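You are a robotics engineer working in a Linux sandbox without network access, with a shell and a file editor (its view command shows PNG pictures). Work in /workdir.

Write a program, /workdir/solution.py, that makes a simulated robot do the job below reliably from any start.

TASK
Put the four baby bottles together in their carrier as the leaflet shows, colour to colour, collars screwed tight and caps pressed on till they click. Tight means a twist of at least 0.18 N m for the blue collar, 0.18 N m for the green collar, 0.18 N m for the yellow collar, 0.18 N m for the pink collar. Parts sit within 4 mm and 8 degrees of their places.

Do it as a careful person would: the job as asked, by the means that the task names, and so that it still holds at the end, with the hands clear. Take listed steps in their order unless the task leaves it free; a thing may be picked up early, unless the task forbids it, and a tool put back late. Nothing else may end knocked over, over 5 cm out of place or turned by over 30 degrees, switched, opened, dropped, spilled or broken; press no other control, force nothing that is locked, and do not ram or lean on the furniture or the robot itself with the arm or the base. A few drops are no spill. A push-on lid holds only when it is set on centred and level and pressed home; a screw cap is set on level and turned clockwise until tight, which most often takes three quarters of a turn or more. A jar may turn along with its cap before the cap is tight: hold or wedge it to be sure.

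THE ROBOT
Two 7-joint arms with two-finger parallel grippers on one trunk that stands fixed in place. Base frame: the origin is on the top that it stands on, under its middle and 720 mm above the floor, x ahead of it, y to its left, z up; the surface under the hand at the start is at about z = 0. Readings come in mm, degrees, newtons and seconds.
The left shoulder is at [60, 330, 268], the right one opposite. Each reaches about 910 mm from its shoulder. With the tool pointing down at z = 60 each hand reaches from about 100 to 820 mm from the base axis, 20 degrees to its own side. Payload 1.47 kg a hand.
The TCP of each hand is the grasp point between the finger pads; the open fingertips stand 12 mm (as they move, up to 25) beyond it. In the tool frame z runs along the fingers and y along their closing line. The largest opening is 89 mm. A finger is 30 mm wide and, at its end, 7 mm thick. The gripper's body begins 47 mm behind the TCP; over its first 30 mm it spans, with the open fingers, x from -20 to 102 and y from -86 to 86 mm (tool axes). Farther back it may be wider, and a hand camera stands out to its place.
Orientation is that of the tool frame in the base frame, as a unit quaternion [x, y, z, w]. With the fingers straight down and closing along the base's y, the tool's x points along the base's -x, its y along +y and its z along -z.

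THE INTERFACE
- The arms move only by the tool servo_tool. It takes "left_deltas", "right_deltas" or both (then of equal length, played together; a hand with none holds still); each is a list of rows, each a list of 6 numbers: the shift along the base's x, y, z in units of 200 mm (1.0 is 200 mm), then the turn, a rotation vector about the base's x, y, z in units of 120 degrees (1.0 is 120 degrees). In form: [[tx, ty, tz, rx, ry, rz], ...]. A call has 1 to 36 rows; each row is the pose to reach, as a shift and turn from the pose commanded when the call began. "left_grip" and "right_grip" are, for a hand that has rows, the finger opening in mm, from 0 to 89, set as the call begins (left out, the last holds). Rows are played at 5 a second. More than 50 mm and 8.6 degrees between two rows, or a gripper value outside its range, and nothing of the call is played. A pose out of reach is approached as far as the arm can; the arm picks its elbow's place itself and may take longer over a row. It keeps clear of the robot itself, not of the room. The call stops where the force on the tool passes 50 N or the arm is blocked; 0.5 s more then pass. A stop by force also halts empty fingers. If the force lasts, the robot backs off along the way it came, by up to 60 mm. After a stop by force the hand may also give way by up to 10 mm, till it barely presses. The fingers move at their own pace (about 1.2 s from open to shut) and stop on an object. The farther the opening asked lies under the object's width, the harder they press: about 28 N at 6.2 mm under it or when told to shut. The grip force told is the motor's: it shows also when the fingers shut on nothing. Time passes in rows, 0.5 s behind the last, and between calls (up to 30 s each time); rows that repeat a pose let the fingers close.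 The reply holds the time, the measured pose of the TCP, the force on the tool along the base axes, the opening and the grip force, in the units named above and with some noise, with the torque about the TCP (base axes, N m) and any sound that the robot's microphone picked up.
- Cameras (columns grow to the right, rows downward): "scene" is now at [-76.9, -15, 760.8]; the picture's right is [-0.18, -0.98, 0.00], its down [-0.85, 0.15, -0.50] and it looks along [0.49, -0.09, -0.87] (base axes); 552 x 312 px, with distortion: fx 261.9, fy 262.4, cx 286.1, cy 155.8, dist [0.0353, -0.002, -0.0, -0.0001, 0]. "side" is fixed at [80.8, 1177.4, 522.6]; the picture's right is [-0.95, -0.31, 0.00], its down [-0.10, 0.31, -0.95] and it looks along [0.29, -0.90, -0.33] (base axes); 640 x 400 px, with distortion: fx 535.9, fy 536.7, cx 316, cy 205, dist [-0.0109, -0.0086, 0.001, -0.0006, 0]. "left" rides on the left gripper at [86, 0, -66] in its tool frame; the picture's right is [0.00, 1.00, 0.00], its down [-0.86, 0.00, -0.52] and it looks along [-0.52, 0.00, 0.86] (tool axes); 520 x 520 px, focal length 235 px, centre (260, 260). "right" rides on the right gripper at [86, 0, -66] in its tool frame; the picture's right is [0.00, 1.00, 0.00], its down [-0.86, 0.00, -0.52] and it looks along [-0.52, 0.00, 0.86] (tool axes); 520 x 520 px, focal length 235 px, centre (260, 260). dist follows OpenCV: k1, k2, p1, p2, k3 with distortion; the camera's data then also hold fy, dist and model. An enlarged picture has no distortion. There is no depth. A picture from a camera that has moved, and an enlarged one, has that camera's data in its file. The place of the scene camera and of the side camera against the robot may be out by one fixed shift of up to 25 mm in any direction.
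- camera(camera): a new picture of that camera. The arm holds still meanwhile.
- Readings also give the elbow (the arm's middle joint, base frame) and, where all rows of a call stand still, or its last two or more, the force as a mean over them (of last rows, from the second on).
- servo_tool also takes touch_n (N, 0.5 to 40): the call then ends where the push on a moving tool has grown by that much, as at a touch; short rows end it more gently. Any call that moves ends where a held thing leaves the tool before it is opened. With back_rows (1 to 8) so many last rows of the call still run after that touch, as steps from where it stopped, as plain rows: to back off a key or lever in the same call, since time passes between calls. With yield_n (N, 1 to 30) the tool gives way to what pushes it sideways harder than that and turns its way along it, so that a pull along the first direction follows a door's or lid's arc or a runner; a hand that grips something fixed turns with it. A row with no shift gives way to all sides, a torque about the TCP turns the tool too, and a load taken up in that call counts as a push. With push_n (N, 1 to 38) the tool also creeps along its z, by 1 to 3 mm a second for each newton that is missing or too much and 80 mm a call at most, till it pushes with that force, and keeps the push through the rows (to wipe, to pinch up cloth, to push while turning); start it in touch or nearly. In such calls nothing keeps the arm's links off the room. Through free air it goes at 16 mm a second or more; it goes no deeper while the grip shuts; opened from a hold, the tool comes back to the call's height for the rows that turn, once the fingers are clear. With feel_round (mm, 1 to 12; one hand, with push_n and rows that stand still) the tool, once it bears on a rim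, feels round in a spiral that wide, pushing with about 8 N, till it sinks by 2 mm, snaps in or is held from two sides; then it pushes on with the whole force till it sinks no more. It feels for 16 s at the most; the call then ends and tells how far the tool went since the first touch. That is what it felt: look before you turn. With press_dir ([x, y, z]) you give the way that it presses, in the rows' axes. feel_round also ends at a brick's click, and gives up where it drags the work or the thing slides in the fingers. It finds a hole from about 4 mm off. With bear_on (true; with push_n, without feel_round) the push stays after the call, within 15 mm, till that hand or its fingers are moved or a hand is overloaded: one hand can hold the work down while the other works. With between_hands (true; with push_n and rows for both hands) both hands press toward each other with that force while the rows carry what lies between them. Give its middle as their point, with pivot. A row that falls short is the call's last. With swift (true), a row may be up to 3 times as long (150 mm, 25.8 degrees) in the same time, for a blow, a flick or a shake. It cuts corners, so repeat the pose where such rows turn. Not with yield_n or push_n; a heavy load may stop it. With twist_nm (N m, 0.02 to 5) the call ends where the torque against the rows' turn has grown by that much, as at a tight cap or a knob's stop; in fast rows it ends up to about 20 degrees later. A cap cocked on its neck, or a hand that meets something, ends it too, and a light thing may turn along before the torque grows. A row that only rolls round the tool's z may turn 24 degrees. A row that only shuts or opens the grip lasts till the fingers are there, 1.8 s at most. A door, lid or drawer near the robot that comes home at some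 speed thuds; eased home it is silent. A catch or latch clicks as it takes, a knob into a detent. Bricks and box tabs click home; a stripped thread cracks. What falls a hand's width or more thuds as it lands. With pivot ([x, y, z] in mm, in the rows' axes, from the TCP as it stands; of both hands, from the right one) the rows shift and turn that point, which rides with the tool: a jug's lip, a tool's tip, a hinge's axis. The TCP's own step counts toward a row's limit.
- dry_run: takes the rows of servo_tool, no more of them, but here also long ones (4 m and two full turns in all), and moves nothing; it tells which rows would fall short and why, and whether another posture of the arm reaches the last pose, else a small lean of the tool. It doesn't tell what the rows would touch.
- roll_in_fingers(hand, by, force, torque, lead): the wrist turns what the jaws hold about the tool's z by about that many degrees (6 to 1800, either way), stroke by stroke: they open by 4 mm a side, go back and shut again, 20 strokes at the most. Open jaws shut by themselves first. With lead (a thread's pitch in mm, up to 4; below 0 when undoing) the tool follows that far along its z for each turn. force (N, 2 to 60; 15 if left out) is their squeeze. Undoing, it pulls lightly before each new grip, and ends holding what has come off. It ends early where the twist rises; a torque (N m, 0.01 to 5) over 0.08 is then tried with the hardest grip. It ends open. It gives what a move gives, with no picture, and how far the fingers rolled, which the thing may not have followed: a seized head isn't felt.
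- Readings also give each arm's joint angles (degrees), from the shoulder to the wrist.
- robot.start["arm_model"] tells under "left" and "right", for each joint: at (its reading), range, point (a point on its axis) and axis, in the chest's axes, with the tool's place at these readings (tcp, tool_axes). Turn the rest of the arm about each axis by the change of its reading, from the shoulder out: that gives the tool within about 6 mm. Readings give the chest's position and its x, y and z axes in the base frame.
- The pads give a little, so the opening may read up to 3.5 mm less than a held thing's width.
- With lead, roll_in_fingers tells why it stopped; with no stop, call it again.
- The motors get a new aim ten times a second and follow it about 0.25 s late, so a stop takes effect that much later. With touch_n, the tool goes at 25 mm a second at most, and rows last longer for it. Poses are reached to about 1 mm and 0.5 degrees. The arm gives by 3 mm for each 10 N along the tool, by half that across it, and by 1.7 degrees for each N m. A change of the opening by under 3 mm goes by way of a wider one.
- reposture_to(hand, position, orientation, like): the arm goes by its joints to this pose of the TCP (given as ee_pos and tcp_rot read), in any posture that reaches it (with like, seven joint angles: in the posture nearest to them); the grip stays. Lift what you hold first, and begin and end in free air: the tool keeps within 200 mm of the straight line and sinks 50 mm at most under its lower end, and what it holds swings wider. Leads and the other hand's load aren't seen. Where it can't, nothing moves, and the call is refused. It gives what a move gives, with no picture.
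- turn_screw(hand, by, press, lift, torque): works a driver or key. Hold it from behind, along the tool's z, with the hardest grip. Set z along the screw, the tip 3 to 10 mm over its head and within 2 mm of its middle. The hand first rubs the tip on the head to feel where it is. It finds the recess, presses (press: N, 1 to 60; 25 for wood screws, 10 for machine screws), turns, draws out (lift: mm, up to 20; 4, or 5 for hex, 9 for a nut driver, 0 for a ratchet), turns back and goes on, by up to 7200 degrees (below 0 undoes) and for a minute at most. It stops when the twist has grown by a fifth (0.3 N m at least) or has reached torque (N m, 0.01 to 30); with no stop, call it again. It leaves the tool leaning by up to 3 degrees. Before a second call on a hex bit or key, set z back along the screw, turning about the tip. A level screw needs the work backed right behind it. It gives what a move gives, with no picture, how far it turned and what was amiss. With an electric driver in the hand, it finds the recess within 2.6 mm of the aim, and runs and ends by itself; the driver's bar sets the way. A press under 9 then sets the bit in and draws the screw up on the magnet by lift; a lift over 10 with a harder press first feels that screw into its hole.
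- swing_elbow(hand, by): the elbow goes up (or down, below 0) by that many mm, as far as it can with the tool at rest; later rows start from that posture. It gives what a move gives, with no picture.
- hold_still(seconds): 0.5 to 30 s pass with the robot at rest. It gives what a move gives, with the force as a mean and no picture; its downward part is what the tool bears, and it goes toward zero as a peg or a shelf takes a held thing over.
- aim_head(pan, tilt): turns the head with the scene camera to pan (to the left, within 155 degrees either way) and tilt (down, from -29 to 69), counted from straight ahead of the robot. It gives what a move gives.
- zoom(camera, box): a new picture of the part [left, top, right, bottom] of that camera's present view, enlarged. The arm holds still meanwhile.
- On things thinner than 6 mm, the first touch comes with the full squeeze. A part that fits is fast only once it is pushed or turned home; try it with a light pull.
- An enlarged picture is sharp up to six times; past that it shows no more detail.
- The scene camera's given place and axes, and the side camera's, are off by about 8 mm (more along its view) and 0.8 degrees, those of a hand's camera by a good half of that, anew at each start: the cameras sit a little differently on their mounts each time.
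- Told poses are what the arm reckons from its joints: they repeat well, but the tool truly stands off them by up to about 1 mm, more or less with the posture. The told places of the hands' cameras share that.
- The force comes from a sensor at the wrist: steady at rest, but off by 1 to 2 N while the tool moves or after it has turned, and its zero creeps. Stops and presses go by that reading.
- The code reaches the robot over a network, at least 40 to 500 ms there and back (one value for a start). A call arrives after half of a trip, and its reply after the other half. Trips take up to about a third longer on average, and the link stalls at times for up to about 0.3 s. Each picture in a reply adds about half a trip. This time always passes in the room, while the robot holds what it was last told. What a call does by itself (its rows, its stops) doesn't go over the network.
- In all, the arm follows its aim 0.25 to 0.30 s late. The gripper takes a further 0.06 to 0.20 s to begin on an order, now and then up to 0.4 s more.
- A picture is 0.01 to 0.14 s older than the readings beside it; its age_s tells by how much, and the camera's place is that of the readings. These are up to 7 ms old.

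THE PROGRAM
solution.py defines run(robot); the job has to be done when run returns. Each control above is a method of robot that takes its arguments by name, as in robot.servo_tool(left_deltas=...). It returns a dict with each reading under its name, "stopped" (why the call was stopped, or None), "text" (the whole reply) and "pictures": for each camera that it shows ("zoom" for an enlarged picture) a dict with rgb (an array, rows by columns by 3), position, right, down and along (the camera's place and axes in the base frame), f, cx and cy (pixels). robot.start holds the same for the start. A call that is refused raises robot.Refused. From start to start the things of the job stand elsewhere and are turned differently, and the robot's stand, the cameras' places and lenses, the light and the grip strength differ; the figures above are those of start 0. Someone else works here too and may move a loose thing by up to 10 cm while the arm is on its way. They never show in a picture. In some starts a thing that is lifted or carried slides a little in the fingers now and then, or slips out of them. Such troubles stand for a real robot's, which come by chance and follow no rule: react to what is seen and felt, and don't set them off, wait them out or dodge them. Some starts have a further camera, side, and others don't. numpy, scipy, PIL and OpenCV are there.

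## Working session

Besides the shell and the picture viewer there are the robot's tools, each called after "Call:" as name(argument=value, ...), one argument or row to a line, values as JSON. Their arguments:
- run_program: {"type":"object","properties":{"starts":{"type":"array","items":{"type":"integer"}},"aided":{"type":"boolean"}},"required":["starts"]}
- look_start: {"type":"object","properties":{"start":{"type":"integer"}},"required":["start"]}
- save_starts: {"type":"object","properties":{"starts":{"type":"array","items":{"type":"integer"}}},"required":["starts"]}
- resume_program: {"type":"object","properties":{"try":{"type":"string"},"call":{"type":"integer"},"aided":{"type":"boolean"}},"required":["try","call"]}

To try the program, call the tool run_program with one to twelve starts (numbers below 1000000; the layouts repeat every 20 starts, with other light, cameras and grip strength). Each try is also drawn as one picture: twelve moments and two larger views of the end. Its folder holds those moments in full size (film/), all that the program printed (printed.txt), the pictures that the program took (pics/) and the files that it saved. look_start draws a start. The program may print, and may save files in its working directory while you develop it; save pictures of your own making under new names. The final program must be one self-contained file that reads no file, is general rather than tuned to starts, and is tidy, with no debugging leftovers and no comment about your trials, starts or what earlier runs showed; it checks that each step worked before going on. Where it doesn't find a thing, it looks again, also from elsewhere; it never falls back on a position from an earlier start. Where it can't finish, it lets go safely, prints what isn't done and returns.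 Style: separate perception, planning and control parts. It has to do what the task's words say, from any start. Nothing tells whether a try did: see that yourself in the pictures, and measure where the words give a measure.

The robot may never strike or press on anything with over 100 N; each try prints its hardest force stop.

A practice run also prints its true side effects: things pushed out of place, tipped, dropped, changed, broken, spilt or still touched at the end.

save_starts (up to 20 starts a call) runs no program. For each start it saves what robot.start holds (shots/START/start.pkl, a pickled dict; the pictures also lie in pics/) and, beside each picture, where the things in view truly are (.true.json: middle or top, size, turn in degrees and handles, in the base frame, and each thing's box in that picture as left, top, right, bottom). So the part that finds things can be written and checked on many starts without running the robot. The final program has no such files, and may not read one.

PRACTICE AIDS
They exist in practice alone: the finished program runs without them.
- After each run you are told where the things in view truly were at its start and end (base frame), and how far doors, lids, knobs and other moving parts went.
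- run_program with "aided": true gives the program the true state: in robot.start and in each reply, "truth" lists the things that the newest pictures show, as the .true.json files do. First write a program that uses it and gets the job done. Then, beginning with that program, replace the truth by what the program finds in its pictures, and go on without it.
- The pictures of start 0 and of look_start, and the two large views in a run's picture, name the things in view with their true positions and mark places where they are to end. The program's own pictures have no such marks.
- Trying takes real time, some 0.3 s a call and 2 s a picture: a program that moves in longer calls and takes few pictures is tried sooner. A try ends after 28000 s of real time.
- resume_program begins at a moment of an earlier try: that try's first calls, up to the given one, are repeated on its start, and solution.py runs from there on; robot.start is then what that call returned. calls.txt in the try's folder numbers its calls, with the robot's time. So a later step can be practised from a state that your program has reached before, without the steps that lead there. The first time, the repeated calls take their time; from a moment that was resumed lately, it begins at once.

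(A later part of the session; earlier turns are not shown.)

```bash
cd /workdir && cat src/b_fit.py src/c_find.py; cat src/shapes.txt | cut -c1-220
```

```text
# ======================================================================================
# Perception
# ======================================================================================


def soft_step(x, width):
    return np.clip(0.5 + x / (2 * width), 0, 1)


def tones(rgb):
    """Log brightness, redness and yellowness of each pixel."""
    r, g, b = np.log(cv2.GaussianBlur(rgb.astype(np.float32), (0, 0), 0.6) + 6).transpose(2, 0, 1)
    return np.dstack([(r + g + b) / 3, r - g, (r + g) / 2 - b])


def wood_tone(pictures):
    """The table's colour in a camera's pictures, against which all other colours are judged."""
    chroma = np.concatenate([tones(p["rgb"])[:300:3, ::3, 1:].reshape(-1, 2) for p in pictures])
    red, yellow = chroma.T
    return np.median(chroma[(red > 0.1) & (red < 0.55) & (yellow > 0.25) & (yellow < 0.95)], 0)


def disc(diameter):
    return cv2.getStructuringElement(cv2.MORPH_ELLIPSE, (int(diameter) | 1,) * 2)


def patches(mask, seeds):
    """The connected pieces of a mask that hold a seed."""
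    labels, _ = ndimage.label(mask)
    return np.isin(labels, labels[seeds > 0]) & (mask > 0)


def cloth_mask(tone, stripe):
    """The towel's pixels: its red, and the mixtures of red and white next to that; a stripe is so many pixels wide."""
    _, red, yellow = cv2.GaussianBlur(tone, (0, 0), 0.3 + stripe / 25).transpose(2, 0, 1)
    stray = np.abs(yellow + 0.25 - 0.57 * red)
    mixed = np.uint8((red > -0.03) & (stray < 0.08) | (red > 0.42) & (stray < 0.14))
    cloth = patches(cv2.morphologyEx(mixed, cv2.MORPH_OPEN, disc(stripe / 4)), cv2.erode(mixed & (red > 0.42), disc(stripe)))
    return np.uint8(ndimage.binary_fill_holes(cv2.morphologyEx(np.uint8(cloth), cv2.MORPH_CLOSE, disc(stripe))))


def paint_shares(tone):
    """How surely each pixel has each paint or is glass, from its hue against the wood's; last, its lightness."""
    light, red, yellow = tone.transpose(2, 0, 1)
    off_grey = red - 0.52 * yellow
    rich = soft_step(yellow - 0.19, 0.1)
    reddish = soft_step(red - 0.17 * yellow + 0.005, 0.04)
    return np.dstack([
        soft_step(-0.6 * red - 0.8 * yellow - 0.69, 0.13) * soft_step(-yellow - 0.5, 0.08),
        soft_step(-off_grey - 0.22, 0.12) * soft_step(yellow + 0.5, 0.08) * soft_step(-red - 0.2, 0.06),
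        rich * (1 - reddish) * soft_step(red + 0.25, 0.05),
        soft_step(off_grey - 0.19, 0.1) * soft_step(-yellow - 0.02, 0.07),
        rich * reddish * soft_step(0.12 + 0.3 * yellow - red, 0.05),
        soft_step(-yellow - 0.22, 0.08) * soft_step(yellow + 0.85, 0.1) * soft_step(0.16 - np.abs(off_grey), 0.05),
        light / 0.6]).astype(np.float32)


def camera_axes(picture):
    return Rotation.from_matrix(np.array([picture["right"], picture["down"], picture["along"]]).T).as_matrix()


class Lens:
    """One hand's camera: how it rides on the tool, how far it is off that, and its colour cast."""

    def __init__(self, picture, tool):
        position, rotation = tool
        self.place = (np.array(picture["position"]) - position) @ rotation
        self.axes = rotation.T @ camera_axes(picture)
        self.focal, self.width = picture["f"], len(picture["rgb"])
        self.error = np.zeros(6)
        self.wood = wood_tone([picture])

    def on(self, tool):
        """The camera's place and axes for a pose of the tool."""
        position, rotation = tool
        eye = position + rotation @ (self.place + self.axes @ self.error[:3])
        return eye, rotation @ self.axes @ Rotation.from_rotvec(self.error[3:]).as_matrix()

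    def frame(self, tool, points):
        """The square of the picture that holds the points."""
        eye, axes = self.on(tool)
        local = (points - eye) @ axes
        pixels = np.clip(self.width / 2 + self.focal * local[:, :2] / np.maximum(local[:, 2:], 1), 0, self.width)
        half = max(np.ptp(pixels, axis=0).max(), self.width / 6) / 2
        middle = np.clip((pixels.min(0) + pixels.max(0)) / 2, half, self.width - half)
        return [*map(float, middle - half), *map(float, middle + half)]


class View:
    """A picture from a hand camera, with the means to go between it and the room."""

    def __init__(self, picture, lens, tcp, opening):
        self.picture, self.lens, self.opening = picture, lens, opening
        self.tool = (np.array(tcp, float), camera_axes(picture) @ lens.axes.T)
        self.focal = picture["f"]
        self.centre = np.array([picture["cx"], picture["cy"]]) - 0.5
        self.extent = np.array(picture["rgb"].shape[1::-1])
        self.remount()
        self.recolour()

    def recolour(self):
        """Take over the lens's present colour cast."""
        self.tones = tones(self.picture["rgb"])
        self.tones[..., 1:] -= self.lens.wood
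        self.cloth = cloth_mask(self.tones, min(8 * self.focal / self.eye[2], 40))
        self.paints = paint_shares(self.tones) * (1 - self.cloth[..., None])

    def remount(self):
        """Take over the lens's present correction."""
        self.eye, self.axes = self.lens.on(self.tool)
        self.open = self._unobstructed()

    def _unobstructed(self):
        mask = np.ones(self.extent[::-1], np.uint8)
        position, rotation = self.tool
        pick = np.array(np.meshgrid([0, 1], [0, 1], [0, 1])).reshape(3, -1).T
        for low, high in gripper_boxes(self.opening)[:-3]:
            corners = np.where(pick, high + 0.7, low - 0.7) @ rotation.T + position
            if self.depth(corners).min() > 3:
                hull = cv2.convexHull(np.clip(self.project(corners), -2e4, 2e4).astype(np.int32))
                cv2.fillConvexPoly(mask, hull, 0)
        return mask

    def depth(self, points):
        return (points - self.eye) @ self.axes[:, 2]

    def project(self, points):
        local = (points - self.eye) @ self.axes
        depth = local[..., 2:]
        return np.where(depth > 1, self.centre + self.focal * local[..., :2] / np.maximum(depth, 1), -1e4)

    def sample(self, image, pixels, smooth=True):
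        grid = pixels.reshape(-1, pixels.shape[-2], 2).astype(np.float32)
        mode = cv2.INTER_LINEAR if smooth else cv2.INTER_NEAREST
        return cv2.remap(image, grid, None, mode).reshape(pixels.shape[:-1] + image.shape[2:])

    def sees(self, points):
        return self.sample(self.open, self.project(points), smooth=False) > 0

    def shows_cloth(self, points):
        return self.sample(self.cloth, self.project(points), smooth=False) > 0


@dataclass
class Scan:
    """How much like each predicted edge the picture looks, at a row of offsets across it."""
    view: View
    points: np.ndarray
    gradients: np.ndarray
    offsets: np.ndarray
    response: np.ndarray
    paint: np.ndarray
    contrast: np.ndarray
    inside: np.ndarray

    REACH = 9
    BAND = 2


def scan_edges(view, body, others, step):
    """Search the picture across the body's visible edges, in steps of so many mm."""
    distance = np.linalg.norm(body.middle - view.eye)
    if view.depth(body.middle) < 0.3 * distance:
        return None
    reliance = np.clip(step, 0.3, 1.0)
    step = max(step, 0.6 * view.depth(body.middle) / view.focal)
    edges = body.edges(view.eye, float(np.clip(np.round(2.5 * step), 2.5, 5.0)))
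    edges = edges[view.sees(edges.points) & ~view.shows_cloth(edges.points + 2 * edges.inward)]
    edges = edges[~blocked(edges.points, view.eye, others)]
    if len(edges.points) < 8:
        return None
    pixels = view.project(edges.points)
    across = unit(view.project(edges.points + 0.1 * edges.tangents) - pixels)[:, ::-1] * [1, -1]
    inward = ((view.project(edges.points + 0.1 * edges.inward) - pixels) * across).sum(1)
    across *= np.where(inward > 0, -1, 1)[:, None]
    local = (edges.points - view.eye) @ view.axes
    gradients = np.c_[across, -(across * local[:, :2]).sum(1) / local[:, 2]] @ view.axes.T
    ticks = np.arange(-Scan.REACH - Scan.BAND, Scan.REACH + Scan.BAND + 1) * step
    line = pixels[:, None] + (across * view.focal / local[:, 2:])[:, None] * ticks[:, None]

    def jump(values):
        count, band = 2 * Scan.REACH + 1, Scan.BAND
        return sum(values[:, k:k + count] - values[:, band + 1 + k:band + 1 + k + count] for k in range(band)) / band

    painted = (edges.paint != UNPAINTED) & (edges.paint != GLASS)
    share = np.take_along_axis(view.sample(view.paints, line), edges.paint[:, None, None], 2)[..., 0]
    contrast = np.clip(jump(share), -1, 1) * painted[:, None]
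    change = np.linalg.norm(jump(view.sample(view.tones, line)) * [1.0, 2.0, 1.6], axis=2)
    change = change / (change + 0.1 + 0.15 * min(step, 1.0))
    inside = ndimage.uniform_filter1d(share, 3, axis=1)[:, :2 * Scan.REACH + 1].clip(0, 1)
    trust = painted[:, None] * reliance
    response = trust * (change * (0.25 + 0.75 * inside) + 0.8 * contrast) + (1 - trust) * 0.7 * change
    clear = ndimage.minimum_filter1d(view.sample(view.open, line, smooth=False), 2 * Scan.BAND + 1, axis=1)
    response = np.maximum(response, 0) * clear[:, Scan.BAND:-Scan.BAND]
    return Scan(view, edges.points, gradients, ticks[Scan.BAND:-Scan.BAND], response, edges.paint, contrast, inside)


def match_edges(scan, expected, window):
    """The offset of the best edge near the expected one, and the weight it deserves."""
    step = scan.offsets[1] - scan.offsets[0]
    nearness = np.exp(-0.5 * ((scan.offsets - expected[:, None]) / (window * step)) ** 2)
    padded = np.pad(scan.response, ((0, 0), (1, 1)), constant_values=np.inf)
    peaks = (scan.response >= padded[:, :-2]) & (scan.response > padded[:, 2:])
    rating = scan.response * peaks * nearness
    best = np.clip(rating.argmax(1), 1, len(scan.offsets) - 2)
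    rows = np.arange(len(best))
    before, peak, after = (scan.response[rows, best + k] for k in (-1, 0, 1))
    found = scan.offsets[best] + step * np.clip(0.5 * (after - before) / (2 * peak - before - after + 1e-6), -1, 1)
    weight = np.minimum(rating[rows, best], 0.8) / (1 + ((found - expected) / (0.5 * window * step)) ** 2)
    return found, weight / (2.5 * step) ** 2


def solve_edges(scans, jacobians, stiffness, pull):
    """The small motion that lays the predicted edges on the seen ones, against a Gaussian prior."""
    motion = np.zeros(len(pull))
    for window in (7, 5, 3.5, 2.5, 2, 2):
        normal, target = stiffness.copy(), stiffness @ pull
        for scan, jacobian in zip(scans, jacobians):
            found, weight = match_edges(scan, jacobian @ motion, window)
            normal += (jacobian.T * weight) @ jacobian
            target += (jacobian.T * weight) @ found
        motion = np.linalg.solve(normal, target)
    return motion


def motion_jacobian(scan, pivot):
    return np.c_[scan.gradients, np.cross(scan.points - pivot, scan.gradients)]


def looseness(shift, turn, frame=np.eye(3)):
    """A prior's stiffness from how far (mm, degrees) a body may be off along and about frame's axes."""
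    stiffness = np.zeros((6, 6))
    stiffness[:3, :3] = frame / np.broadcast_to(shift, 3) ** 2 @ frame.T
    stiffness[3:, 3:] = frame / np.radians(np.broadcast_to(turn, 3)) ** 2 @ frame.T
    return stiffness


def nudged(body, motion):
    """The body after a small shift and a turn about its middle."""
    rotation = Rotation.from_rotvec(motion[3:]).as_matrix()
    return body.moved(rotation, body.middle + motion[:3] - rotation @ body.middle)


def fit_body(views, body, others, stiffness, steps):
    """Move the body till its edges lie on those in the pictures, searching ever more finely."""
    total = np.zeros(6)
    for step in steps:
        scans = [s for s in (scan_edges(v, body, others, step) for v in views) if s]
        if not scans:
            break
        motion = solve_edges(scans, [motion_jacobian(s, body.middle) for s in scans], stiffness, -total)
        body = nudged(body, motion)
        total += motion
    return body



SNUG = 0.33


def snugness(view, body, others):
    """How exactly the body's edges lie on those in a close picture."""
    scan = scan_edges(view, body, others, 0.25)
    if not scan:
        return 0.0
    peaks = scan.response >= ndimage.maximum_filter1d(scan.response, 5, axis=1)
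    return float((np.minimum(scan.response, 0.55) * peaks * np.exp(-0.5 * (scan.offsets / 0.45) ** 2)).max(1).mean())


def fit_closely(view, guess, others, stiffness):
    """Fit a part to one close picture, starting from many leans and depths, which such a picture tells worst."""
    def rating(part):
        motion = np.r_[part.middle - guess.middle, np.cross(guess.axis, part.axis)]
        return snugness(view, part, others) - 0.006 * min(np.sqrt(motion @ stiffness @ motion), 4)

    def best_near(part, leans, depths, steps, *extra):
        starts = [nudged(part, np.r_[depth * ray, lean * hinge]) for lean, depth in product(leans, depths)]
        return max((fit_body([view], start, others, stiffness, steps) for start in [*starts, *extra]), key=rating)

    ray, rough = unit(guess.middle - view.eye), (1.2, 0.6, 0.4, 0.3)
    hinge = unit(np.cross(guess.axis, ray)) * np.radians(min(200 / guess.size, 6))
    best = best_near(guess, range(-3, 4), (0, -5, 5), rough, guess.upright())
    for _ in range(2):
        if snugness(view, best, others) < SNUG:
            best = best_near(fit_body([view], best, others, stiffness, (2.5, 1.5)), range(-5, 6), (0, -8, 8), rough, best)
    return best_near(best, (-0.4, 0, 0.4), (0, -2, 2), (0.4, 0.3, 0.2, 0.2))


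ALL_WAYS = [UP, -UP] + [about(heading(360 * k / count), tilt) @ UP
                        for tilt, count in ((50, 8), (88, 12), (115, 10)) for k in range(count)]


def fit_any_way(view, guess, others, stiffness):
    """Fit a part to one close picture, whichever way it points; the guess has the benefit of the doubt."""
    def promise(part):
        return snugness(view, part, others) + 0.15 * weigh([view], part, others, 1.0).score

    first = fit_closely(view, guess, others, stiffness)
    turned = [fit_body([view], first.pointing(axis), others, looseness(8, 15), (2.5, 1.5, 0.8, 0.5)) for axis in ALL_WAYS]
    starts = [first.pointing(-first.axis), *sorted(turned, key=promise)[-3:]]
    rivals = [fit_closely(view, start, others, stiffness) for start in starts]
    return max([first, *rivals], key=lambda part: snugness(view, part, others) + 0.025 * (part is first))


class TableGrid:
    """Cells over the part of the table that the arms can reach."""
    CELL = 4.0
    X = np.arange(-120.0, 800.0, CELL)
    Y = np.arange(-900.0, 860.0, CELL)

    @classmethod
    def points(cls, height):
        x, y = np.meshgrid(cls.X, cls.Y, indexing="ij")
        return np.dstack([x, y, np.full_like(x, height)])

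    @classmethod
    def mosaic(cls, views, layer, height):
        """An image layer of the views, laid on a level plane and averaged over those that see each cell."""
        points = cls.points(height)
        total, count = 0.0, 1e-6
        for view in views:
            pixels = view.project(points)
            steepness = unit(view.eye - points)[..., 2]
            weight = view.sample(view.open, pixels, smooth=False) * np.clip(steepness, 0, 0.8) ** 3
            total, count = total + view.sample(layer(view), pixels) * weight[..., None], count + weight
        return total / count[..., None]

    @classmethod
    def peaks(cls, image, height, least, most):
        image = cv2.GaussianBlur(image.astype(np.float32), (0, 0), 1.8)
        rows, columns = np.nonzero((image == ndimage.maximum_filter(image, 9)) & (image > least))
        order = np.argsort(-image[rows, columns])[:most]
        return [np.array([cls.X[rows[k]], cls.Y[columns[k]], height]) for k in order]

    @classmethod
    def lookup(cls, image, points):
        rows = np.clip(np.round((points[..., 0] - cls.X[0]) / cls.CELL).astype(int), 0, len(cls.X) - 1)
        columns = np.clip(np.round((points[..., 1] - cls.Y[0]) / cls.CELL).astype(int), 0, len(cls.Y) - 1)
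        return image[rows, columns]


@dataclass
class Evidence:
    """How well a body's edges agree with the pictures.

    outline: how cleanly its paint ends where it should, and how much of its glass is there;
    creases: the share of its other edges that are there; points: how much outline was in sight."""
    outline: float = 0.0
    creases: float = 0.0
    points: int = 0

    @property
    def score(self):
        return 0.85 * self.outline + 0.15 * self.creases


def weigh(views, body, others, step):
    scans = [s for s in (scan_edges(v, body, others, step) for v in views) if s]
    if not scans:
        return Evidence()
    paint, contrast, inside, response = (np.concatenate([getattr(s, name) for s in scans])
                                         for name in ("paint", "contrast", "inside", "response"))
    near = slice(Scan.REACH - 1, Scan.REACH + 2)
    outline = np.where(paint == GLASS, inside[:, Scan.REACH - 1], contrast[:, near].max(1))[paint != UNPAINTED]
    sharp = (response[:, near].max(1) > 0.1) & (np.abs(response[:, 5:-5].argmax(1) + 5 - Scan.REACH) <= 1)
    creases = sharp[(paint == UNPAINTED) | (paint == GLASS)]
    return Evidence(float(outline.sum() / (len(outline) + 3)), float((creases.sum() + 2) / (len(creases) + 4)), len(outline))


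ON_TABLE = looseness([20, 20, 0.05], [0.05, 0.05, 10])


def guess_carriers(view):
    """Places where the picture shows four differently coloured labels in a row."""
    paints = TableGrid.mosaic([view], lambda v: v.paints, Carrier.FLOOR)[..., :4].astype(np.float32)
    blurred = cv2.GaussianBlur(paints, (0, 0), 1.0)
    spots = [p for k in range(4) for p in TableGrid.peaks(paints[..., k], Carrier.FLOOR, 0.2, 25)]
    for first in spots:
        for second in spots:
            gaps = np.linalg.norm(second - first) / Carrier.PITCH
            if abs(gaps - 3) > 0.3:
                continue
            row, middle = unit(second - first), (first + second) / 2
            shares = TableGrid.lookup(blurred, middle + np.outer(np.arange(-1.5, 2) * Carrier.PITCH, row))
            if len(set(shares.argmax(1))) == 4 and shares.max(1).min() > 0.25:
                frame = np.c_[row, np.cross(UP, row), UP]
                yield Carrier(middle - frame @ Carrier.LABEL.mean(0), frame, tuple(COLOURS[k] for k in shares.argmax(1)))


def find_carrier(views):
    """The carrier as most of the pictures have it, or None."""
    found = []
    for view in views:
        for guess in guess_carriers(view):
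            carrier = fit_body([view], guess, (), looseness([20, 20, 4], [0.5, 0.5, 10]), (2.0, 1.5, 1.0))
            evidence = weigh([view], carrier, (), 2.0)
            found.append((carrier, max(evidence.score - 0.25, 0) ** 2 * evidence.points))

    def votes(entry):
        return entry[1] + sum(vote for other, vote in found if np.linalg.norm(other.origin - entry[0].origin) < 30)

    best = max(found, key=votes, default=None)
    if best is None or votes(best) == 0:
        return None
    row = unit(best[0].frame[:, 0] * [1, 1, 0])
    return replace(best[0], origin=best[0].origin * [1, 1, 0], frame=np.c_[row, np.cross(UP, row), UP])


def calibrate(views, carrier):
    """Correct a camera's mount, and the carrier's place, from pictures of it taken from several sides."""
    stiffness = block_diag(ON_TABLE, looseness([4, 4, 8], 0.5))
    for step in (2.0, 1.4, 1.0, 0.6, 0.4, 0.4) if views else ():
        lens = views[0].lens
        for view in views:
            view.remount()
        scans = [s for s in (scan_edges(v, carrier, (), step) for v in views) if s]
        jacobians = [np.c_[motion_jacobian(s, carrier.middle), -motion_jacobian(s, s.view.eye) @ np.kron(np.eye(2), s.view.axes)]
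                     for s in scans]
        motion = solve_edges(scans, jacobians, stiffness, -np.r_[np.zeros(6), lens.error])
        carrier, lens.error = nudged(carrier, motion[:6]), lens.error + motion[6:]
    return carrier

SHAPES = {
    "bottle": Shape([(23.5, 0), (25.5, 3), (25.5, 76.5), (24.0, 76.5), (24.0, 79), (22.6, 84), (17.0, 93.5), (17.2, 110)],
                    painted=(0, 76.5), top_bore=15.3, foot_bore=20.5, bare=GLASS),
    "teat": Shape([(12.1, 0), (14.5, 3), (14.5, 7), (17.5, 7), (17.5, 10), (13.2, 10), (13.2, 19), (11.6, 24), (8.8, 27.3),
                   (5.7, 29.3), (4.9, 35), (5.7, 38.5), (5.0, 41.3), (1.5, 43.7)]),
    "collar": Shape([(24.6, 0), (24.6, 12), (21.5, 12), (21.5, 17.9), (20.4, 19)], top_bore=14.3, foot_bore=20.0),
    "cap": Shape([(24.65, 0), (24.75, 26.4), (22.05, 38), (15.9, 46)], foot_bore=22.0),
}
WELL = Shape([(31.0, 0), (31.0, 8.3), (31.0, 19.1), (31.0, 22)], painted=(8.3, 19.1), top_bore=28.4)
```

```bash
cd /workdir && cat src/d_find.py; ls runs | tail -20; for s in 24 33 39; do grep -n "NEAR\|SHIFT\|fold\|trace_towel\|MISHAP\|_calibrate" runs/018_start$s/log.txt | cut -c1-200; done
```

```text
class Towel:
    """The cells of the table over which the pictures, from whatever side, all show cloth."""
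    LEVELS = np.arange(3.0, 30.0, 6.0)

    def __init__(self, views, parts):
        near = TableGrid.mosaic(views, lambda v: np.dstack([v.cloth] * 2).astype(np.float32), 15.0)[..., 0] > 0.3
        points = TableGrid.points(0.0)[near][:, None] + np.outer(self.LEVELS, UP)
        seen, shown = np.zeros((2, *points.shape[:2]))
        for view in views if near.any() else ():
            plain = view.sees(points) & (np.linalg.norm(view.eye - points, axis=2) < 2.2 * view.eye[2])
            cloth = view.shows_cloth(points)
            ask = plain & ~cloth
            plain[ask] = ~blocked(points[ask], view.eye, parts)
            seen, shown = seen + plain, shown + (plain & cloth)
        covered = np.zeros(near.shape, np.uint8)
        covered[near] = (shown > 0.8 * seen).any(1)
        covered = patches(covered, cv2.erode(covered, disc(9)))
        depths = ndimage.distance_transform_edt(covered) * TableGrid.CELL
        self.cells, self.depths = TableGrid.points(0.0)[covered], depths[covered]
        self.heights = covered * np.minimum(15 + depths, 55)
        self.middle = self.cells.mean(0) if covered.any() else None

    def gap(self, place):
        """How far the cloth is from a place, as seen from above."""
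        return np.linalg.norm((self.cells - place)[:, :2], axis=1).min(initial=np.inf)

    def covers(self, points):
        return TableGrid.lookup(self.heights, points) > points[..., 2]


class Ground:
    """What covers the table: bare wood, a mat, or the towel."""
    MAT = 8.0

    def __init__(self, views):
        def layers(view):
            red, yellow = view.tones[..., 1], view.tones[..., 2]
            return np.dstack([(np.abs(red - 0.3 * yellow) < 0.09) & (np.abs(yellow) < 0.25), yellow < -0.35]).astype(np.float32)

        self.wood, grey = TableGrid.mosaic(views, layers, 0.0).transpose(2, 0, 1)
        grey = cv2.morphologyEx(np.uint8(grey > 0.6), cv2.MORPH_CLOSE, disc(5))
        self.mats = self.MAT * patches(grey, cv2.erode(grey, disc(25)))
        self.towel = Towel(views, ())

    def height(self, points):
        return np.maximum(TableGrid.lookup(self.mats, points), TableGrid.lookup(self.towel.heights, points))

    def bare_places(self, room):
        """Points well away from the table's edges with that many mm of bare wood all round."""
        free = ndimage.distance_transform_edt((self.wood > 0.6) & (self.towel.heights == 0)) * TableGrid.CELL > room
        top = cv2.fillConvexPoly(np.zeros(free.shape, np.uint8), cv2.convexHull(np.argwhere(free.T).astype(np.int32)), 1)
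        free &= ndimage.distance_transform_edt(np.pad(top, 1))[1:-1, 1:-1] * TableGrid.CELL > 70
        return TableGrid.points(0.0)[::6, ::6][free[::6, ::6]]


def find_leaflet(views, ground):
    """The leaflet: a wide, deep patch that is not wood, with wood before it and to both sides."""
    x, y = np.meshgrid(*[np.arange(-260, 261, TableGrid.CELL)] * 2, indexing="ij")
    half = Leaflet.HALF_WIDTH
    zones = ((x < 0) & (x > -20) & (abs(y) < half), (x > 0) & (x < 130) & (abs(y) < half),
             (x > 0) & (x < 20) & (abs(y) < half), (x > 0) & (x < 30) & (abs(y) > half) & (abs(y) < half + 24))
    template = sum(weight * zone / zone.sum() for weight, zone in zip((1, -1, -1, 1), zones))
    match = cv2.filter2D(ground.wood, -1, template)
    foot = TableGrid.points(0.0)[np.unravel_index(match.argmax(), match.shape)]
    return fit_body(views, Leaflet(foot, np.eye(3)), (), ON_TABLE, (2.0, 1.2))


def best_views(views, point, count):
    """Pictures that show a place large and from different sides."""
    seeing = [v for v in views if v.sees(point + np.array([[0, 0, -12], [0, 0, 12]])).any()]
    chosen = []

    def worth(view):
        novelty = min([angle_between(view.eye - point, v.eye - point) for v in chosen] + [30])
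        return (novelty + 5) * view.focal / np.linalg.norm(point - view.eye)

    while seeing and len(chosen) < count:
        chosen.append(max(seeing, key=worth))
        seeing.remove(chosen[-1])
    return chosen


@dataclass
class Sighting:
    part: Part
    score: float


UNUSUAL = ((0, 12, 25, 65, 80, 110, 125, 160, 175), (0, 0.02, 0.14, 0.14, 0.06, 0.06, 0.14, 0.14, 0.06))


def sight(views, guess, others, stiffness, steps=(3.0, 2.0, 1.2)):
    """Fit a guessed part to the pictures and tell how well it then agrees with them."""
    views = best_views(views, guess.middle, 4)
    part = fit_body(views, guess, others, stiffness, steps)
    evidence = weigh(views, part, others, 1.5)
    sunk, afloat = max(-3 - part.lowest, 0), max(part.lowest - 12, 0)
    doubt = 0.02 * sunk + min(0.01 * afloat, 0.1) + np.interp(part.tilt, *UNUSUAL)
    return Sighting(part.above_table(), evidence.score * min(1.0, evidence.points / 25) - doubt)


def overlapping(a, b):
    core = a.origin + np.outer(np.linspace(0.15, 0.85, 5) * a.shape.height, a.axis)
    return b.distance(core).min() < 0.4 * a.shape.radius


class PartSearch:
    """Looks in pictures for some of the parts, beside the things whose places are known."""
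    STANDING = [UP, -UP]
    FALLEN = STANDING + [heading(a) for a in range(0, 360, 30)] + [unit(heading(a) + UP) for a in range(0, 360, 45)]
    SURE, LEAST = 0.55, 0.28

    def __init__(self, views, ground, known, allowed):
        self.views, self.ground, self.known = views, ground, list(known)
        self.spots = {colour: [] for colour in PAINTS}
        for height in (20.0, 45.0):
            mosaic = TableGrid.mosaic(views, lambda v: v.paints, height)
            for k, colour in enumerate(PAINTS):
                for spot in TableGrid.peaks(mosaic[..., k], height, 0.12, 40):
                    if allowed(spot) and all(np.linalg.norm((spot - s)[:2]) > 14 for s in self.spots[colour]):
                        self.spots[colour].append(spot)

    def find(self, wanted, guesses=()):
        """Sightings of the wanted parts, which are given as (kind, colour); guesses are tried besides the spots."""
        sightings = [sight(self.views, guess, self.known, looseness(6, 12)) for guess in guesses]
        sightings += self._try(set(wanted), self.STANDING, looseness([15, 15, 0.7], 1.0), self.known, 10)
        sure = [s.part for s in self._choose(sightings, wanted) if s.score > self.SURE]
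        missing = {w for w in wanted if wanted.count(w) > sum((p.kind, p.colour) == w for p in sure)}
        sightings += self._try(missing, self.FALLEN, looseness([15, 15, 3], 12.0), self.known + sure, 4)
        parts = [s.part for s in self._choose(sightings, wanted)]
        return [sight(self.views, p, self.known + [o for o in parts if o is not p], looseness(2.0, 3.0), (1.2, 0.3))
                for p in parts]

    def _resting(self, kind, colour, spot, axis):
        """A part with that axis on the table or on the carrier, with the middle of its paint over spot."""
        part = Part(kind, colour, spot - np.mean(SHAPES[kind].painted) * axis, axis)
        part = part.raised(TableGrid.lookup(self.ground.mats, spot) - part.lowest)
        for carrier in (body for body in self.known if isinstance(body, Carrier)):
            while carrier.distance(part.surface()).min() < -2:
                part = part.raised(4)
        return part

    def _try(self, sorts, axes, stiffness, others, most):
        parts = [o for o in others if isinstance(o, Part)]
        sightings = []
        for kind, colour in sorts:
            spots = [s for s in self.spots[colour] if all(p.distance(s[None])[0] > 8 for p in parts)]
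            for spot in spots[:most]:
                rough = [sight(self.views, self._resting(kind, colour, spot, axis), others, stiffness, (3.5,))
                         for axis in axes]
                likely = [s.part for s in sorted(rough, key=lambda s: -s.score)[:3] if s.score > 0.08]
                fine = [sight(self.views, part, others, stiffness) for part in likely]
                sightings += fine + [sight(self.views, s.part.pointing(-s.part.axis), others, stiffness)
                                     for s in fine if abs(s.part.tilt - 90) < 20]
        return sightings

    def _choose(self, sightings, wanted):
        """The set of sightings that explains the pictures best with no two parts in one place."""
        def best(pool, kinds):
            if not pool:
                return []
            first, rest = pool[0], pool[1:]
            options = [best(rest, kinds)]
            if first.part.kind in kinds:
                apart = [s for s in rest if not overlapping(s.part, first.part)]
                at = kinds.index(first.part.kind)
                options.append([first] + best(apart, kinds[:at] + kinds[at + 1:]))
            return max(options, key=lambda option: sum(s.score - self.LEAST for s in option))

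        chosen = []
        for colour in PAINTS:
            pool, taken = [], [k for k in self.known if isinstance(k, Part)] + [s.part for s in chosen]
            for sighting in sorted(sightings, key=lambda s: -s.score):
                part = sighting.part
                rivals = taken + [s.part for s in pool if s.part.kind == part.kind]
                if part.colour == colour and sighting.score > self.LEAST and not any(overlapping(part, r) for r in rivals):
                    pool.append(sighting)
            chosen += best(pool[:9], [kind for kind, paint in wanted if paint == colour])
        return chosen
016_start16
016_start17
016_start2
016_start4
016_start6
016_start8
017_start14
017_start22
017_start23
017_start24
017_start30
017_start31
017_start32
017_start33
017_start39
018_start22
018_start24
018_start30
018_start33
018_start39
43:#59 [66] _calibrate -> left [259.8  40.9  -0. ] [0.57, 0.44, 0.65, 0.63]
85:#112 [114] _calibrate -> right [259.4  41.1   0. ] [0.47, 0.3, 0.54, 0.53]
98:#127 [133] trace_towel -> 4 views, middle [ 434.4 -560.6    0. ] cells 1348 box [ 428. -550.    0.]
104:#127 [133] NEAR yellow cap [ 440.1 -428.5   24. ] t1.9 ERR [-0.9  0.5  0. ] tilt 2 15.527198090752917 []
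105:#127 [133] fold [ 440.1 -428.5    0. ] [ -3.  -69.9   0. ]
106:#127 [133] fold -> right [ 436.  -468.    24.2] [84.8  0.   0. ]
123:#148 [176] trace_towel -> 4 views, middle [ 431.2 -584.9    0. ] cells 1100 box [ 428. -582.    0.]
125:#148 [176] SHIFT [ -3.3 -24.2   0. ]
126:#148 [176] NEAR yellow cap [ 419.5 -488.6   32.7] t29.2 ERR [-0.5 -0.6  0.7] tilt 30 26.551849770250083 []
127:#148 [176] fold [ 419.5 -488.6    0. ] [ 14.2 -68.6   0. ]
128:#148 [176] fold -> right [ 452.  -520.    24.2] [139.1   0.    0. ]
145:#169 [214] trace_towel -> 4 views, middle [ 440.7 -608.2    0. ] cells 990 box [ 434. -596.    0.]
147:#169 [214] SHIFT [  6.3 -47.6   0. ]
67:#91 [122] _calibrate -> left [362.2  12.5   0. ] [0.47, 0.28, 0.53, 0.52]
85:#112 [155] _calibrate -> right [362.   12.2  -0. ] [0.56, 0.44, 0.65, 0.65]
98:#127 [179] trace_towel -> 4 views, middle [ 542.8 -564.     0. ] cells 1404 box [ 534. -548.    0.]
102:#127 [179] NEAR green collar [ 535.3 -446.8   11.4] t3.0 ERR [ 0.3  0.2 -1.6] tilt 8 1.3786992710205836 []
103:#127 [179] fold [ 535.3 -446.8    0. ] [  4.5 -69.9   0. ]
104:#127 [179] fold -> right [ 544.  -484.    24.2] [102.4   0.    0. ]
121:#148 [229] trace_towel -> 4 views, middle [ 548.4 -596.3    0. ] cells 1149 box [ 548. -586.    0.]
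123:#148 [229] SHIFT [  5.6 -32.2   0. ]
124:#148 [229] NEAR green collar [ 541.9 -513.    13. ] t5.9 ERR [-0.1  0.  -2. ] tilt 13 2.188356855526503 []
125:#148 [229] fold [ 541.9 -513.     0. ] [  1.2 -70.    0. ]
126:#148 [229] fold -> right [ 544.  -552.    24.2] [95.4  0.   0. ]
151:    try: fitter.fold_towel(place, 70 * unit(home - place))
153:  File "solution.py", line 2041, in fold_towel
157:    self._take_stock(self.trace_towel(), 0.7)
163:    _wrap(Scout, "trace_towel", None, lambda r, s: f"{len(r)} views, middle {s.table.ground.towel.middle} cells {len(s.table.ground.towel.cells)} box {(s.table.ground.towel.cells.min(0) + s.table.
44:#60 [84] _calibrate -> left [372.9 -70.1   0. ] [0.56, 0.46, 0.64, 0.62]
58:#78 [108] _calibrate -> right [372.3 -69.9   0. ] [0.62, 0.42, 0.61, 0.62]
67:#90 [124] trace_towel -> 4 views, middle [ 526.9 -649.4    0. ] cells 1679 box [ 524. -638.    0.]
72:#90 [124] NEAR yellow collar [ 399.  -603.3   10.1] t1.3 ERR [ 0.  -0.3  0.1] tilt 0 46.82004397703793 [('collar', 'pink')]
73:#90 [124] fold [ 556. -512.    0.] [-14.5 -68.5   0. ]
74:#90 [124] fold -> right [ 556.  -524.    24.2] [158.6   0.    0. ]
95:#114 [170] trace_towel -> 4 views, middle [ 526.5 -647.2    0. ] cells 1740 box [ 524. -636.    0.]
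97:#114 [170] SHIFT [-0.4  2.2  0. ]
98:#114 [170] NEAR yellow collar [ 399.  -603.3   10.1] t1.3 ERR [ 0.  -0.3  0.1] tilt 0 46.82004397703793 [('collar', 'pink')]
99:#114 [170] fold [ 548. -508.    0.] [-10.3 -69.2   0. ]
100:#114 [170] fold -> right [ 552.  -516.    24.2] [129.3   0.    0. ]
117:#135 [206] trace_towel -> 4 views, middle [ 527.5 -655.8    0. ] cells 1670 box [ 528. -654.    0.]
119:#135 [206] SHIFT [ 0.6 -6.3  0. ]
```

```bash
cd /workdir && ./lg 018_start33 127 170 | cut -c1-170; ./pv 018_start33 116 119 123 126 137 140 144 147
```

```text
#127 [179] trace_towel -> 4 views, middle [ 542.8 -564. 0. ] cells 1404 box [ 534. -548. 0.]
#127 [179] _find -> 24 views, gone [] [0.86, 0.83, 0.59, 0.87, 0.73, 0.52, 0.76, 0.87, 0.56, 0.81, 0.81, 0.58, 0.59, 0.6, 0.44, 0.5]
#127 [179] survey -> carrier [362. 12.2 -0. ] 89.5 leaflet [552.1 64.2 0. ] missing [] [(left, array([ 0.8, -3.1, 6.5]), array([-0.3, -0.2, -0.1])), (right, array([ 2.2, 
 teat [486.4 324.5 25.1] t7.0 ERR [ 4.4 4.5 -4.9] tilt 0
#127 [179] NEAR green collar [ 535.3 -446.8 11.4] t3.0 ERR [ 0.3 0.2 -1.6] tilt 8 1.3786992710205836 []
#127 [179] fold [ 535.3 -446.8 0. ] [ 4.5 -69.9 0. ]
#127 [179] fold -> right [ 544. -484. 24.2] [102.4 0. 0. ]
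#129 [195] r 13 {right_grip: 36.0} [ 544.7 -483.8 114.2] [103. 0. 0.] F [-0.2, -0.5, 0.4] Mz -0.05 w 36.3
#130 [199] r 13 {touch_n: 5} [ 544.2 -484.9 34.2] [103. -0. 0.] F [0.4, -0.2, 1.8] Mz 0.01 w 36.3 stopped in row 12: touch
#131 [203] r 8 {push_n: 7, right_grip: 0.0} [ 545.4 -484.8 33. ] [102. -0. -0.] F [-0.8, 0.7, 7.3] Mz 0.0 w 10.3
#132 [204] r 3 {} [ 543.5 -484.2 69.7] [102. -0. -0.] F [0.0, 0.1, -0.4] Mz 0.01 w 6.8
#133 [206] r 5 {} [ 548.9 -554.1 114.1] [102. 0. 0.] F [0.2, 0.1, -0.5] Mz 0.0 w 6.8
#134 [209] r 7 {touch_n: 3} [ 548.4 -553.8 69.1] [103. -0. 0.] F [0.1, -0.2, 0.0] Mz 0.0 w 6.8
#135 [211] r 1 {right_grip: 46.0} [ 548.4 -553.8 69. ] [103. -0. 0.] F [0.2, -0.2, 0.1] Mz -0.01 w 46.0
#136 [212] r 4 {} [ 548.1 -554. 154.5] [102. 0. 0.] F [0.2, -0.1, -0.1] Mz 0.0 w 46.0
#138 [216] r 12 {right_grip: 88.0} [ 508.4 -583.2 219.4] [29. -0. -0.] F [0.3, 0.0, -0.3] Mz 0.03 w 88.4
#141 [220] r 11 {right_grip: 88.0} [ 556.1 -602.3 220.5] [109. 0. -0.] F [-0.2, -0.2, -0.1] Mz -0.01 w 88.4
#144 [224] r 13 {right_grip: 88.0} [ 580.4 -550. 219.8] [-161. -0. -0.] F [0.2, -0.3, 0.2] Mz -0.03 w 88.0
#147 [229] r 11 {right_grip: 88.0} [ 535.9 -525. 220. ] [-81. 0. 0.] F [0.1, 0.2, -0.2] Mz 0.01 w 88.0
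#148 [229] trace_towel -> 4 views, middle [ 548.4 -596.3 0. ] cells 1149 box [ 548. -586. 0.]
#148 [229] _find -> 4 views, gone [green collar] 0.74 green collar [ 541.9 -513. 13. ] t5.9 ERR [-0.1 0. -2. ] tilt 13
#148 [229] SHIFT [ 5.6 -32.2 0. ]
#148 [229] NEAR green collar [ 541.9 -513. 13. ] t5.9 ERR [-0.1 0. -2. ] tilt 13 2.188356855526503 []
#148 [229] fold [ 541.9 -513. 0. ] [ 1.2 -70. 0. ]
#148 [229] fold -> right [ 544. -552. 24.2] [95.4 0. 0. ]
#150 [239] r 27 {right_grip: 36.0} [ 544. -552.1 114. ] [96. -0. 0.] F [-0.1, -0.3, 0.0] Mz -0.01 w 36.3
#151 [243] r 13 {touch_n: 5} [ 544.6 -552.6 37.4] [95. -0. 0.] F [0.4, 0.1, 1.9] Mz 0.0 w 36.3 stopped in row 12: touch
#152 [247] r 8 {push_n: 7, right_grip: 0.0} [ 547.1 -552.5 36.4] [95. -0. 0.] F [1.0, -0.2, 7.1] Mz 0.02 w 4.8
#153 [249] r 3 {} [ 544.1 -552. 71.8] [95. 0. 0.] F [0.1, -0.2, -0.6] Mz 0.0 w 4.4
#154 [250] r 5 {} [ 545.6 -622.3 114. ] [95. -0. 0.] F [0.0, 0.0, -0.3] Mz 0.0 w 4.4
#155 [253] r 7 {touch_n: 3} [ 545.2 -621.6 69.6] [96. 0. 0.] F [-0.1, -0.1, 0.2] Mz 0.01 w 4.4
#156 [255] r 1 {right_grip: 46.0} [ 545.2 -621.5 69.5] [96. 0. 0.] F [0.0, 0.1, 0.2] Mz 0.01 w 46.4 heard: thud
#157 [257] r 4 {} [ 545.1 -622. 154.3] [95. 0. 0.] F [-0.3, -0.1, 0.0] Mz -0.01 w 46.4
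#159 [260] r 11 {right_grip: 88.0} [ 513. -614.2 219.5] [26. -0. -0.] F [0.0, 0.1, -0.3] Mz 0.05 w 87.6
#162 [265] r 12 {right_grip: 88.0} [ 559.6 -634.9 220.5] [107. 0. -0.] F [0.1, -0.1, 0.1] Mz -0.01 w 87.6
#165 [269] r 13 {right_grip: 88.0} [ 586.3 -584.8 219.3] [-164. 0. 0.] F [0.0, -0.2, 0.2] Mz -0.01 w 87.6
#168 [273] r 12 {right_grip: 88.0} [ 544.4 -556.1 219.7] [-84. -0. 0.] F [0.0, -0.2, -0.1] Mz 0.01 w 87.6
#169 [273] Traceback (most recent call last):
 File "solution.py", line 2339, in run
 else: _run(_Proxy(robot))
 ~~~~^^^^^^^^^^^^^^^
 File "solution.py", line 2227, in run
 assemble(table, fitter)
 ~~~~~~~~^^^^^^^^^^^^^^^
 File "solution.py", line 2329, in assemble
 try: fitter.fold_towel(place, 70 * unit(home - place))
 ~~~~~~~~~~~~~~~~~^^^^^^^^^^^^^^^^^^^^^^^^^^^^^^^^
 File "solution.py", line 2041, in fold_towel
 self.scout.look_under_towel()
 ~~~~~~~~~~~~~~~~~~~~~~~~~~~^^
 File "solution.py", line 1834, in look_under_towel
 self._take_stock(self.trace_towel(), 0.7)
 ~~~~~~~~~~~~~~~~^^
 File "solution.py", line 2276, in g
 if after: _L(name, "->", after(r, *a, **k))
 ~~~~~^^^^^^^^^^^^
 File "solution.py", line 2295, in <lambda>
 _wrap(Scout, "trace_towel", None, lambda r, s: f"{len(r)} views, middle {s.table.ground.towel.middle} cells {len(s.table.ground.towel.cells)} box {(s.table.ground.towel.
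 ~~~~~~~~~~~~~~~~~~~~~~~~~~~~~~^^^
 return umr_minimum(a, axis, None, out, keepdims, initial, where)
ValueError: zero-size array to reduction operation minimum which has no identity
```

View /workdir/view/a.png

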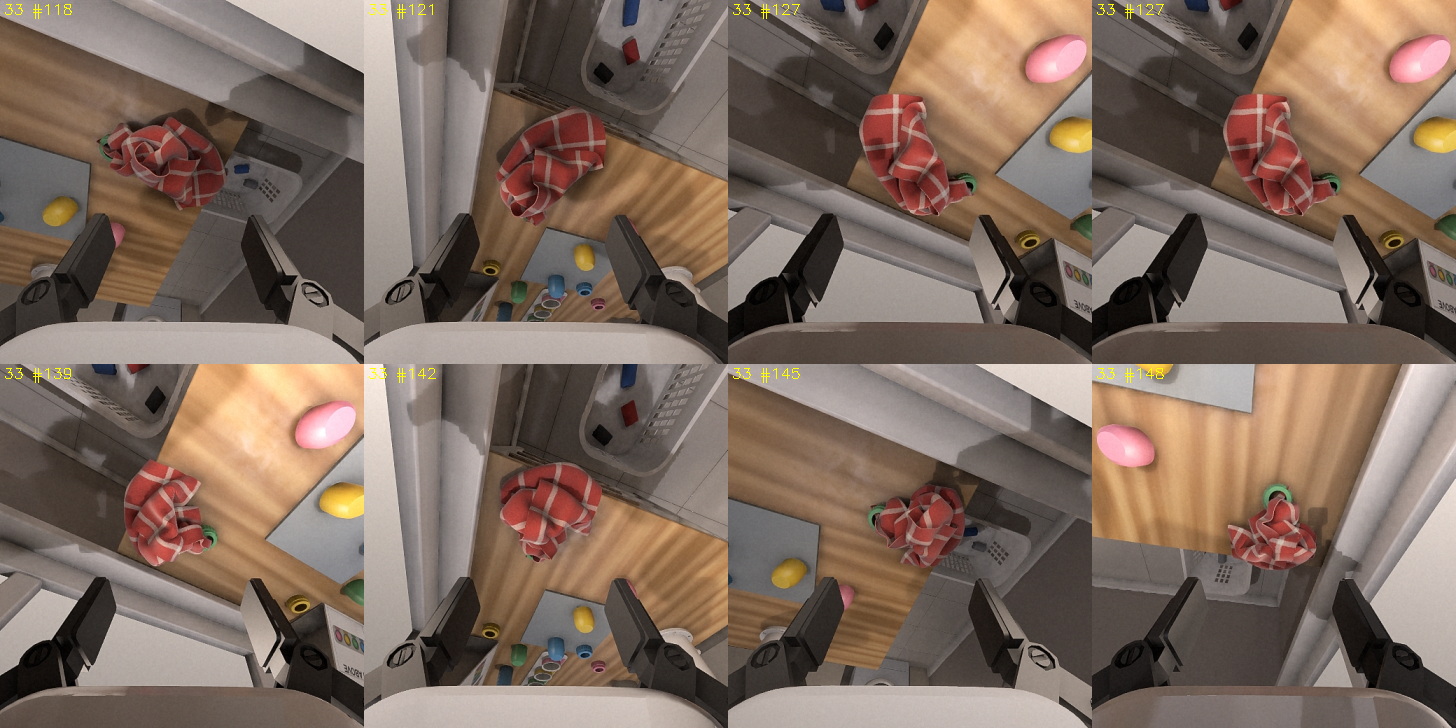

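```bash
cd /workdir && cat tools.py | head -60; cat exp/s7.py; ./pv 018_start24 116 119 123 126 137 140 144 147
```

```text
import numpy as np, cv2, json, pickle, glob
from PIL import Image
def montage(files, cols, out, scale=1.0, labels=None):
    ims=[np.array(Image.open(f).convert('RGB')) if isinstance(f,str) else f for f in files]
    ims=[cv2.resize(i,None,fx=scale,fy=scale,interpolation=cv2.INTER_CUBIC if scale>1 else cv2.INTER_AREA) if scale!=1 else i.copy() for i in ims]
    h=max(i.shape[0] for i in ims); w=max(i.shape[1] for i in ims)
    rows=(len(ims)+cols-1)//cols
    M=np.zeros((rows*h,cols*w,3),np.uint8)
    for k,i in enumerate(ims):
        i=np.ascontiguousarray(i)
        if labels is not None: cv2.putText(i,str(labels[k]),(3,14),cv2.FONT_HERSHEY_SIMPLEX,0.5,(255,255,0),1)
        r,c=divmod(k,cols); M[r*h:r*h+i.shape[0],c*w:c*w+i.shape[1]]=i
    Image.fromarray(M).save(out)
def proj(p,X):
    X=np.asarray(X,float)-np.asarray(p['position']); x=X@np.asarray(p['right']); y=X@np.asarray(p['down']); z=X@np.asarray(p['along'])
    z=np.where(z<1,np.nan,z); x=x/z; y=y/z
    if p.get('dist') is not None:
        k=p['dist']; r2=x*x+y*y; g=1+k[0]*r2+k[1]*r2*r2; x=x*g; y=y*g
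    return np.stack([p['cx']+p['f']*x-.5,p['cy']+p.get('fy',p['f'])*y-.5],-1)
def ray(p,u,v):
    x=(u+.5-p['cx'])/p['f']; y=(v+.5-p['cy'])/p.get('fy',p['f'])
    if p.get('dist') is not None:
        k=p['dist']; x0,y0=x,y
        for _ in range(8): r2=x*x+y*y; g=1+k[0]*r2+k[1]*r2*r2; x=x0/g; y=y0/g
    d=np.asarray(p['right'])*x+np.asarray(p['down'])*y+np.asarray(p['along']); return np.asarray(p['position']),d/np.linalg.norm(d)
def ortho(p,z=0,xs=(800,-200),ys=(850,-900),res=3,grid=100):
    x,y=np.meshgrid(np.arange(xs[0],xs[1],-res),np.arange(ys[0],ys[1],-res),indexing='ij')
    uv=np.nan_to_num(proj(p,np.stack([x,y,x*0+z],-1)),nan=-9).astype(np.float32)
    im=cv2.remap(p['rgb'],uv[...,0],uv[...,1],cv2.INTER_LINEAR)
    if grid:
        m=((x%grid)<res)|((y%grid)<res); im[m]=(im[m]*0.6+np.array([0,255,255])*.4).astype(np.uint8)
        m=(abs(x)<res)|(abs(y)<res); im[m]=(255,0,0)
    return im
import sys; sys.path.insert(0,'/workdir/exp')
from h import *
def load7(n,run='017'):
    S=pickle.load(open(f'runs/{run}_start{n}/shots7.pkl','rb')); lens={}
    for s in S: s['rgb']=cv2.imdecode(s['png'],1)
    for h in B.HANDS:
        mine=[s for s in S if s['cam']==h]
        lens[h]=B.Lens(mine[0],mine[0]['tool']); lens[h].wood=B.wood_tone([s for s in mine if s['f']<240 and s['tag']=='tour'][1:7])
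    V=[]
    for s in S:
        v=B.View(s,lens[s['cam']],s['tool'][0],s['opening']); v.rgb=s['rgb']; v.tag=s['tag']; v.hand=s['cam']; V.append(v)
    return V,lens
N7=[22,23,24,30,31,32,33,14,39]
LAY=pickle.load(open('layouts.pkl','rb'))
```

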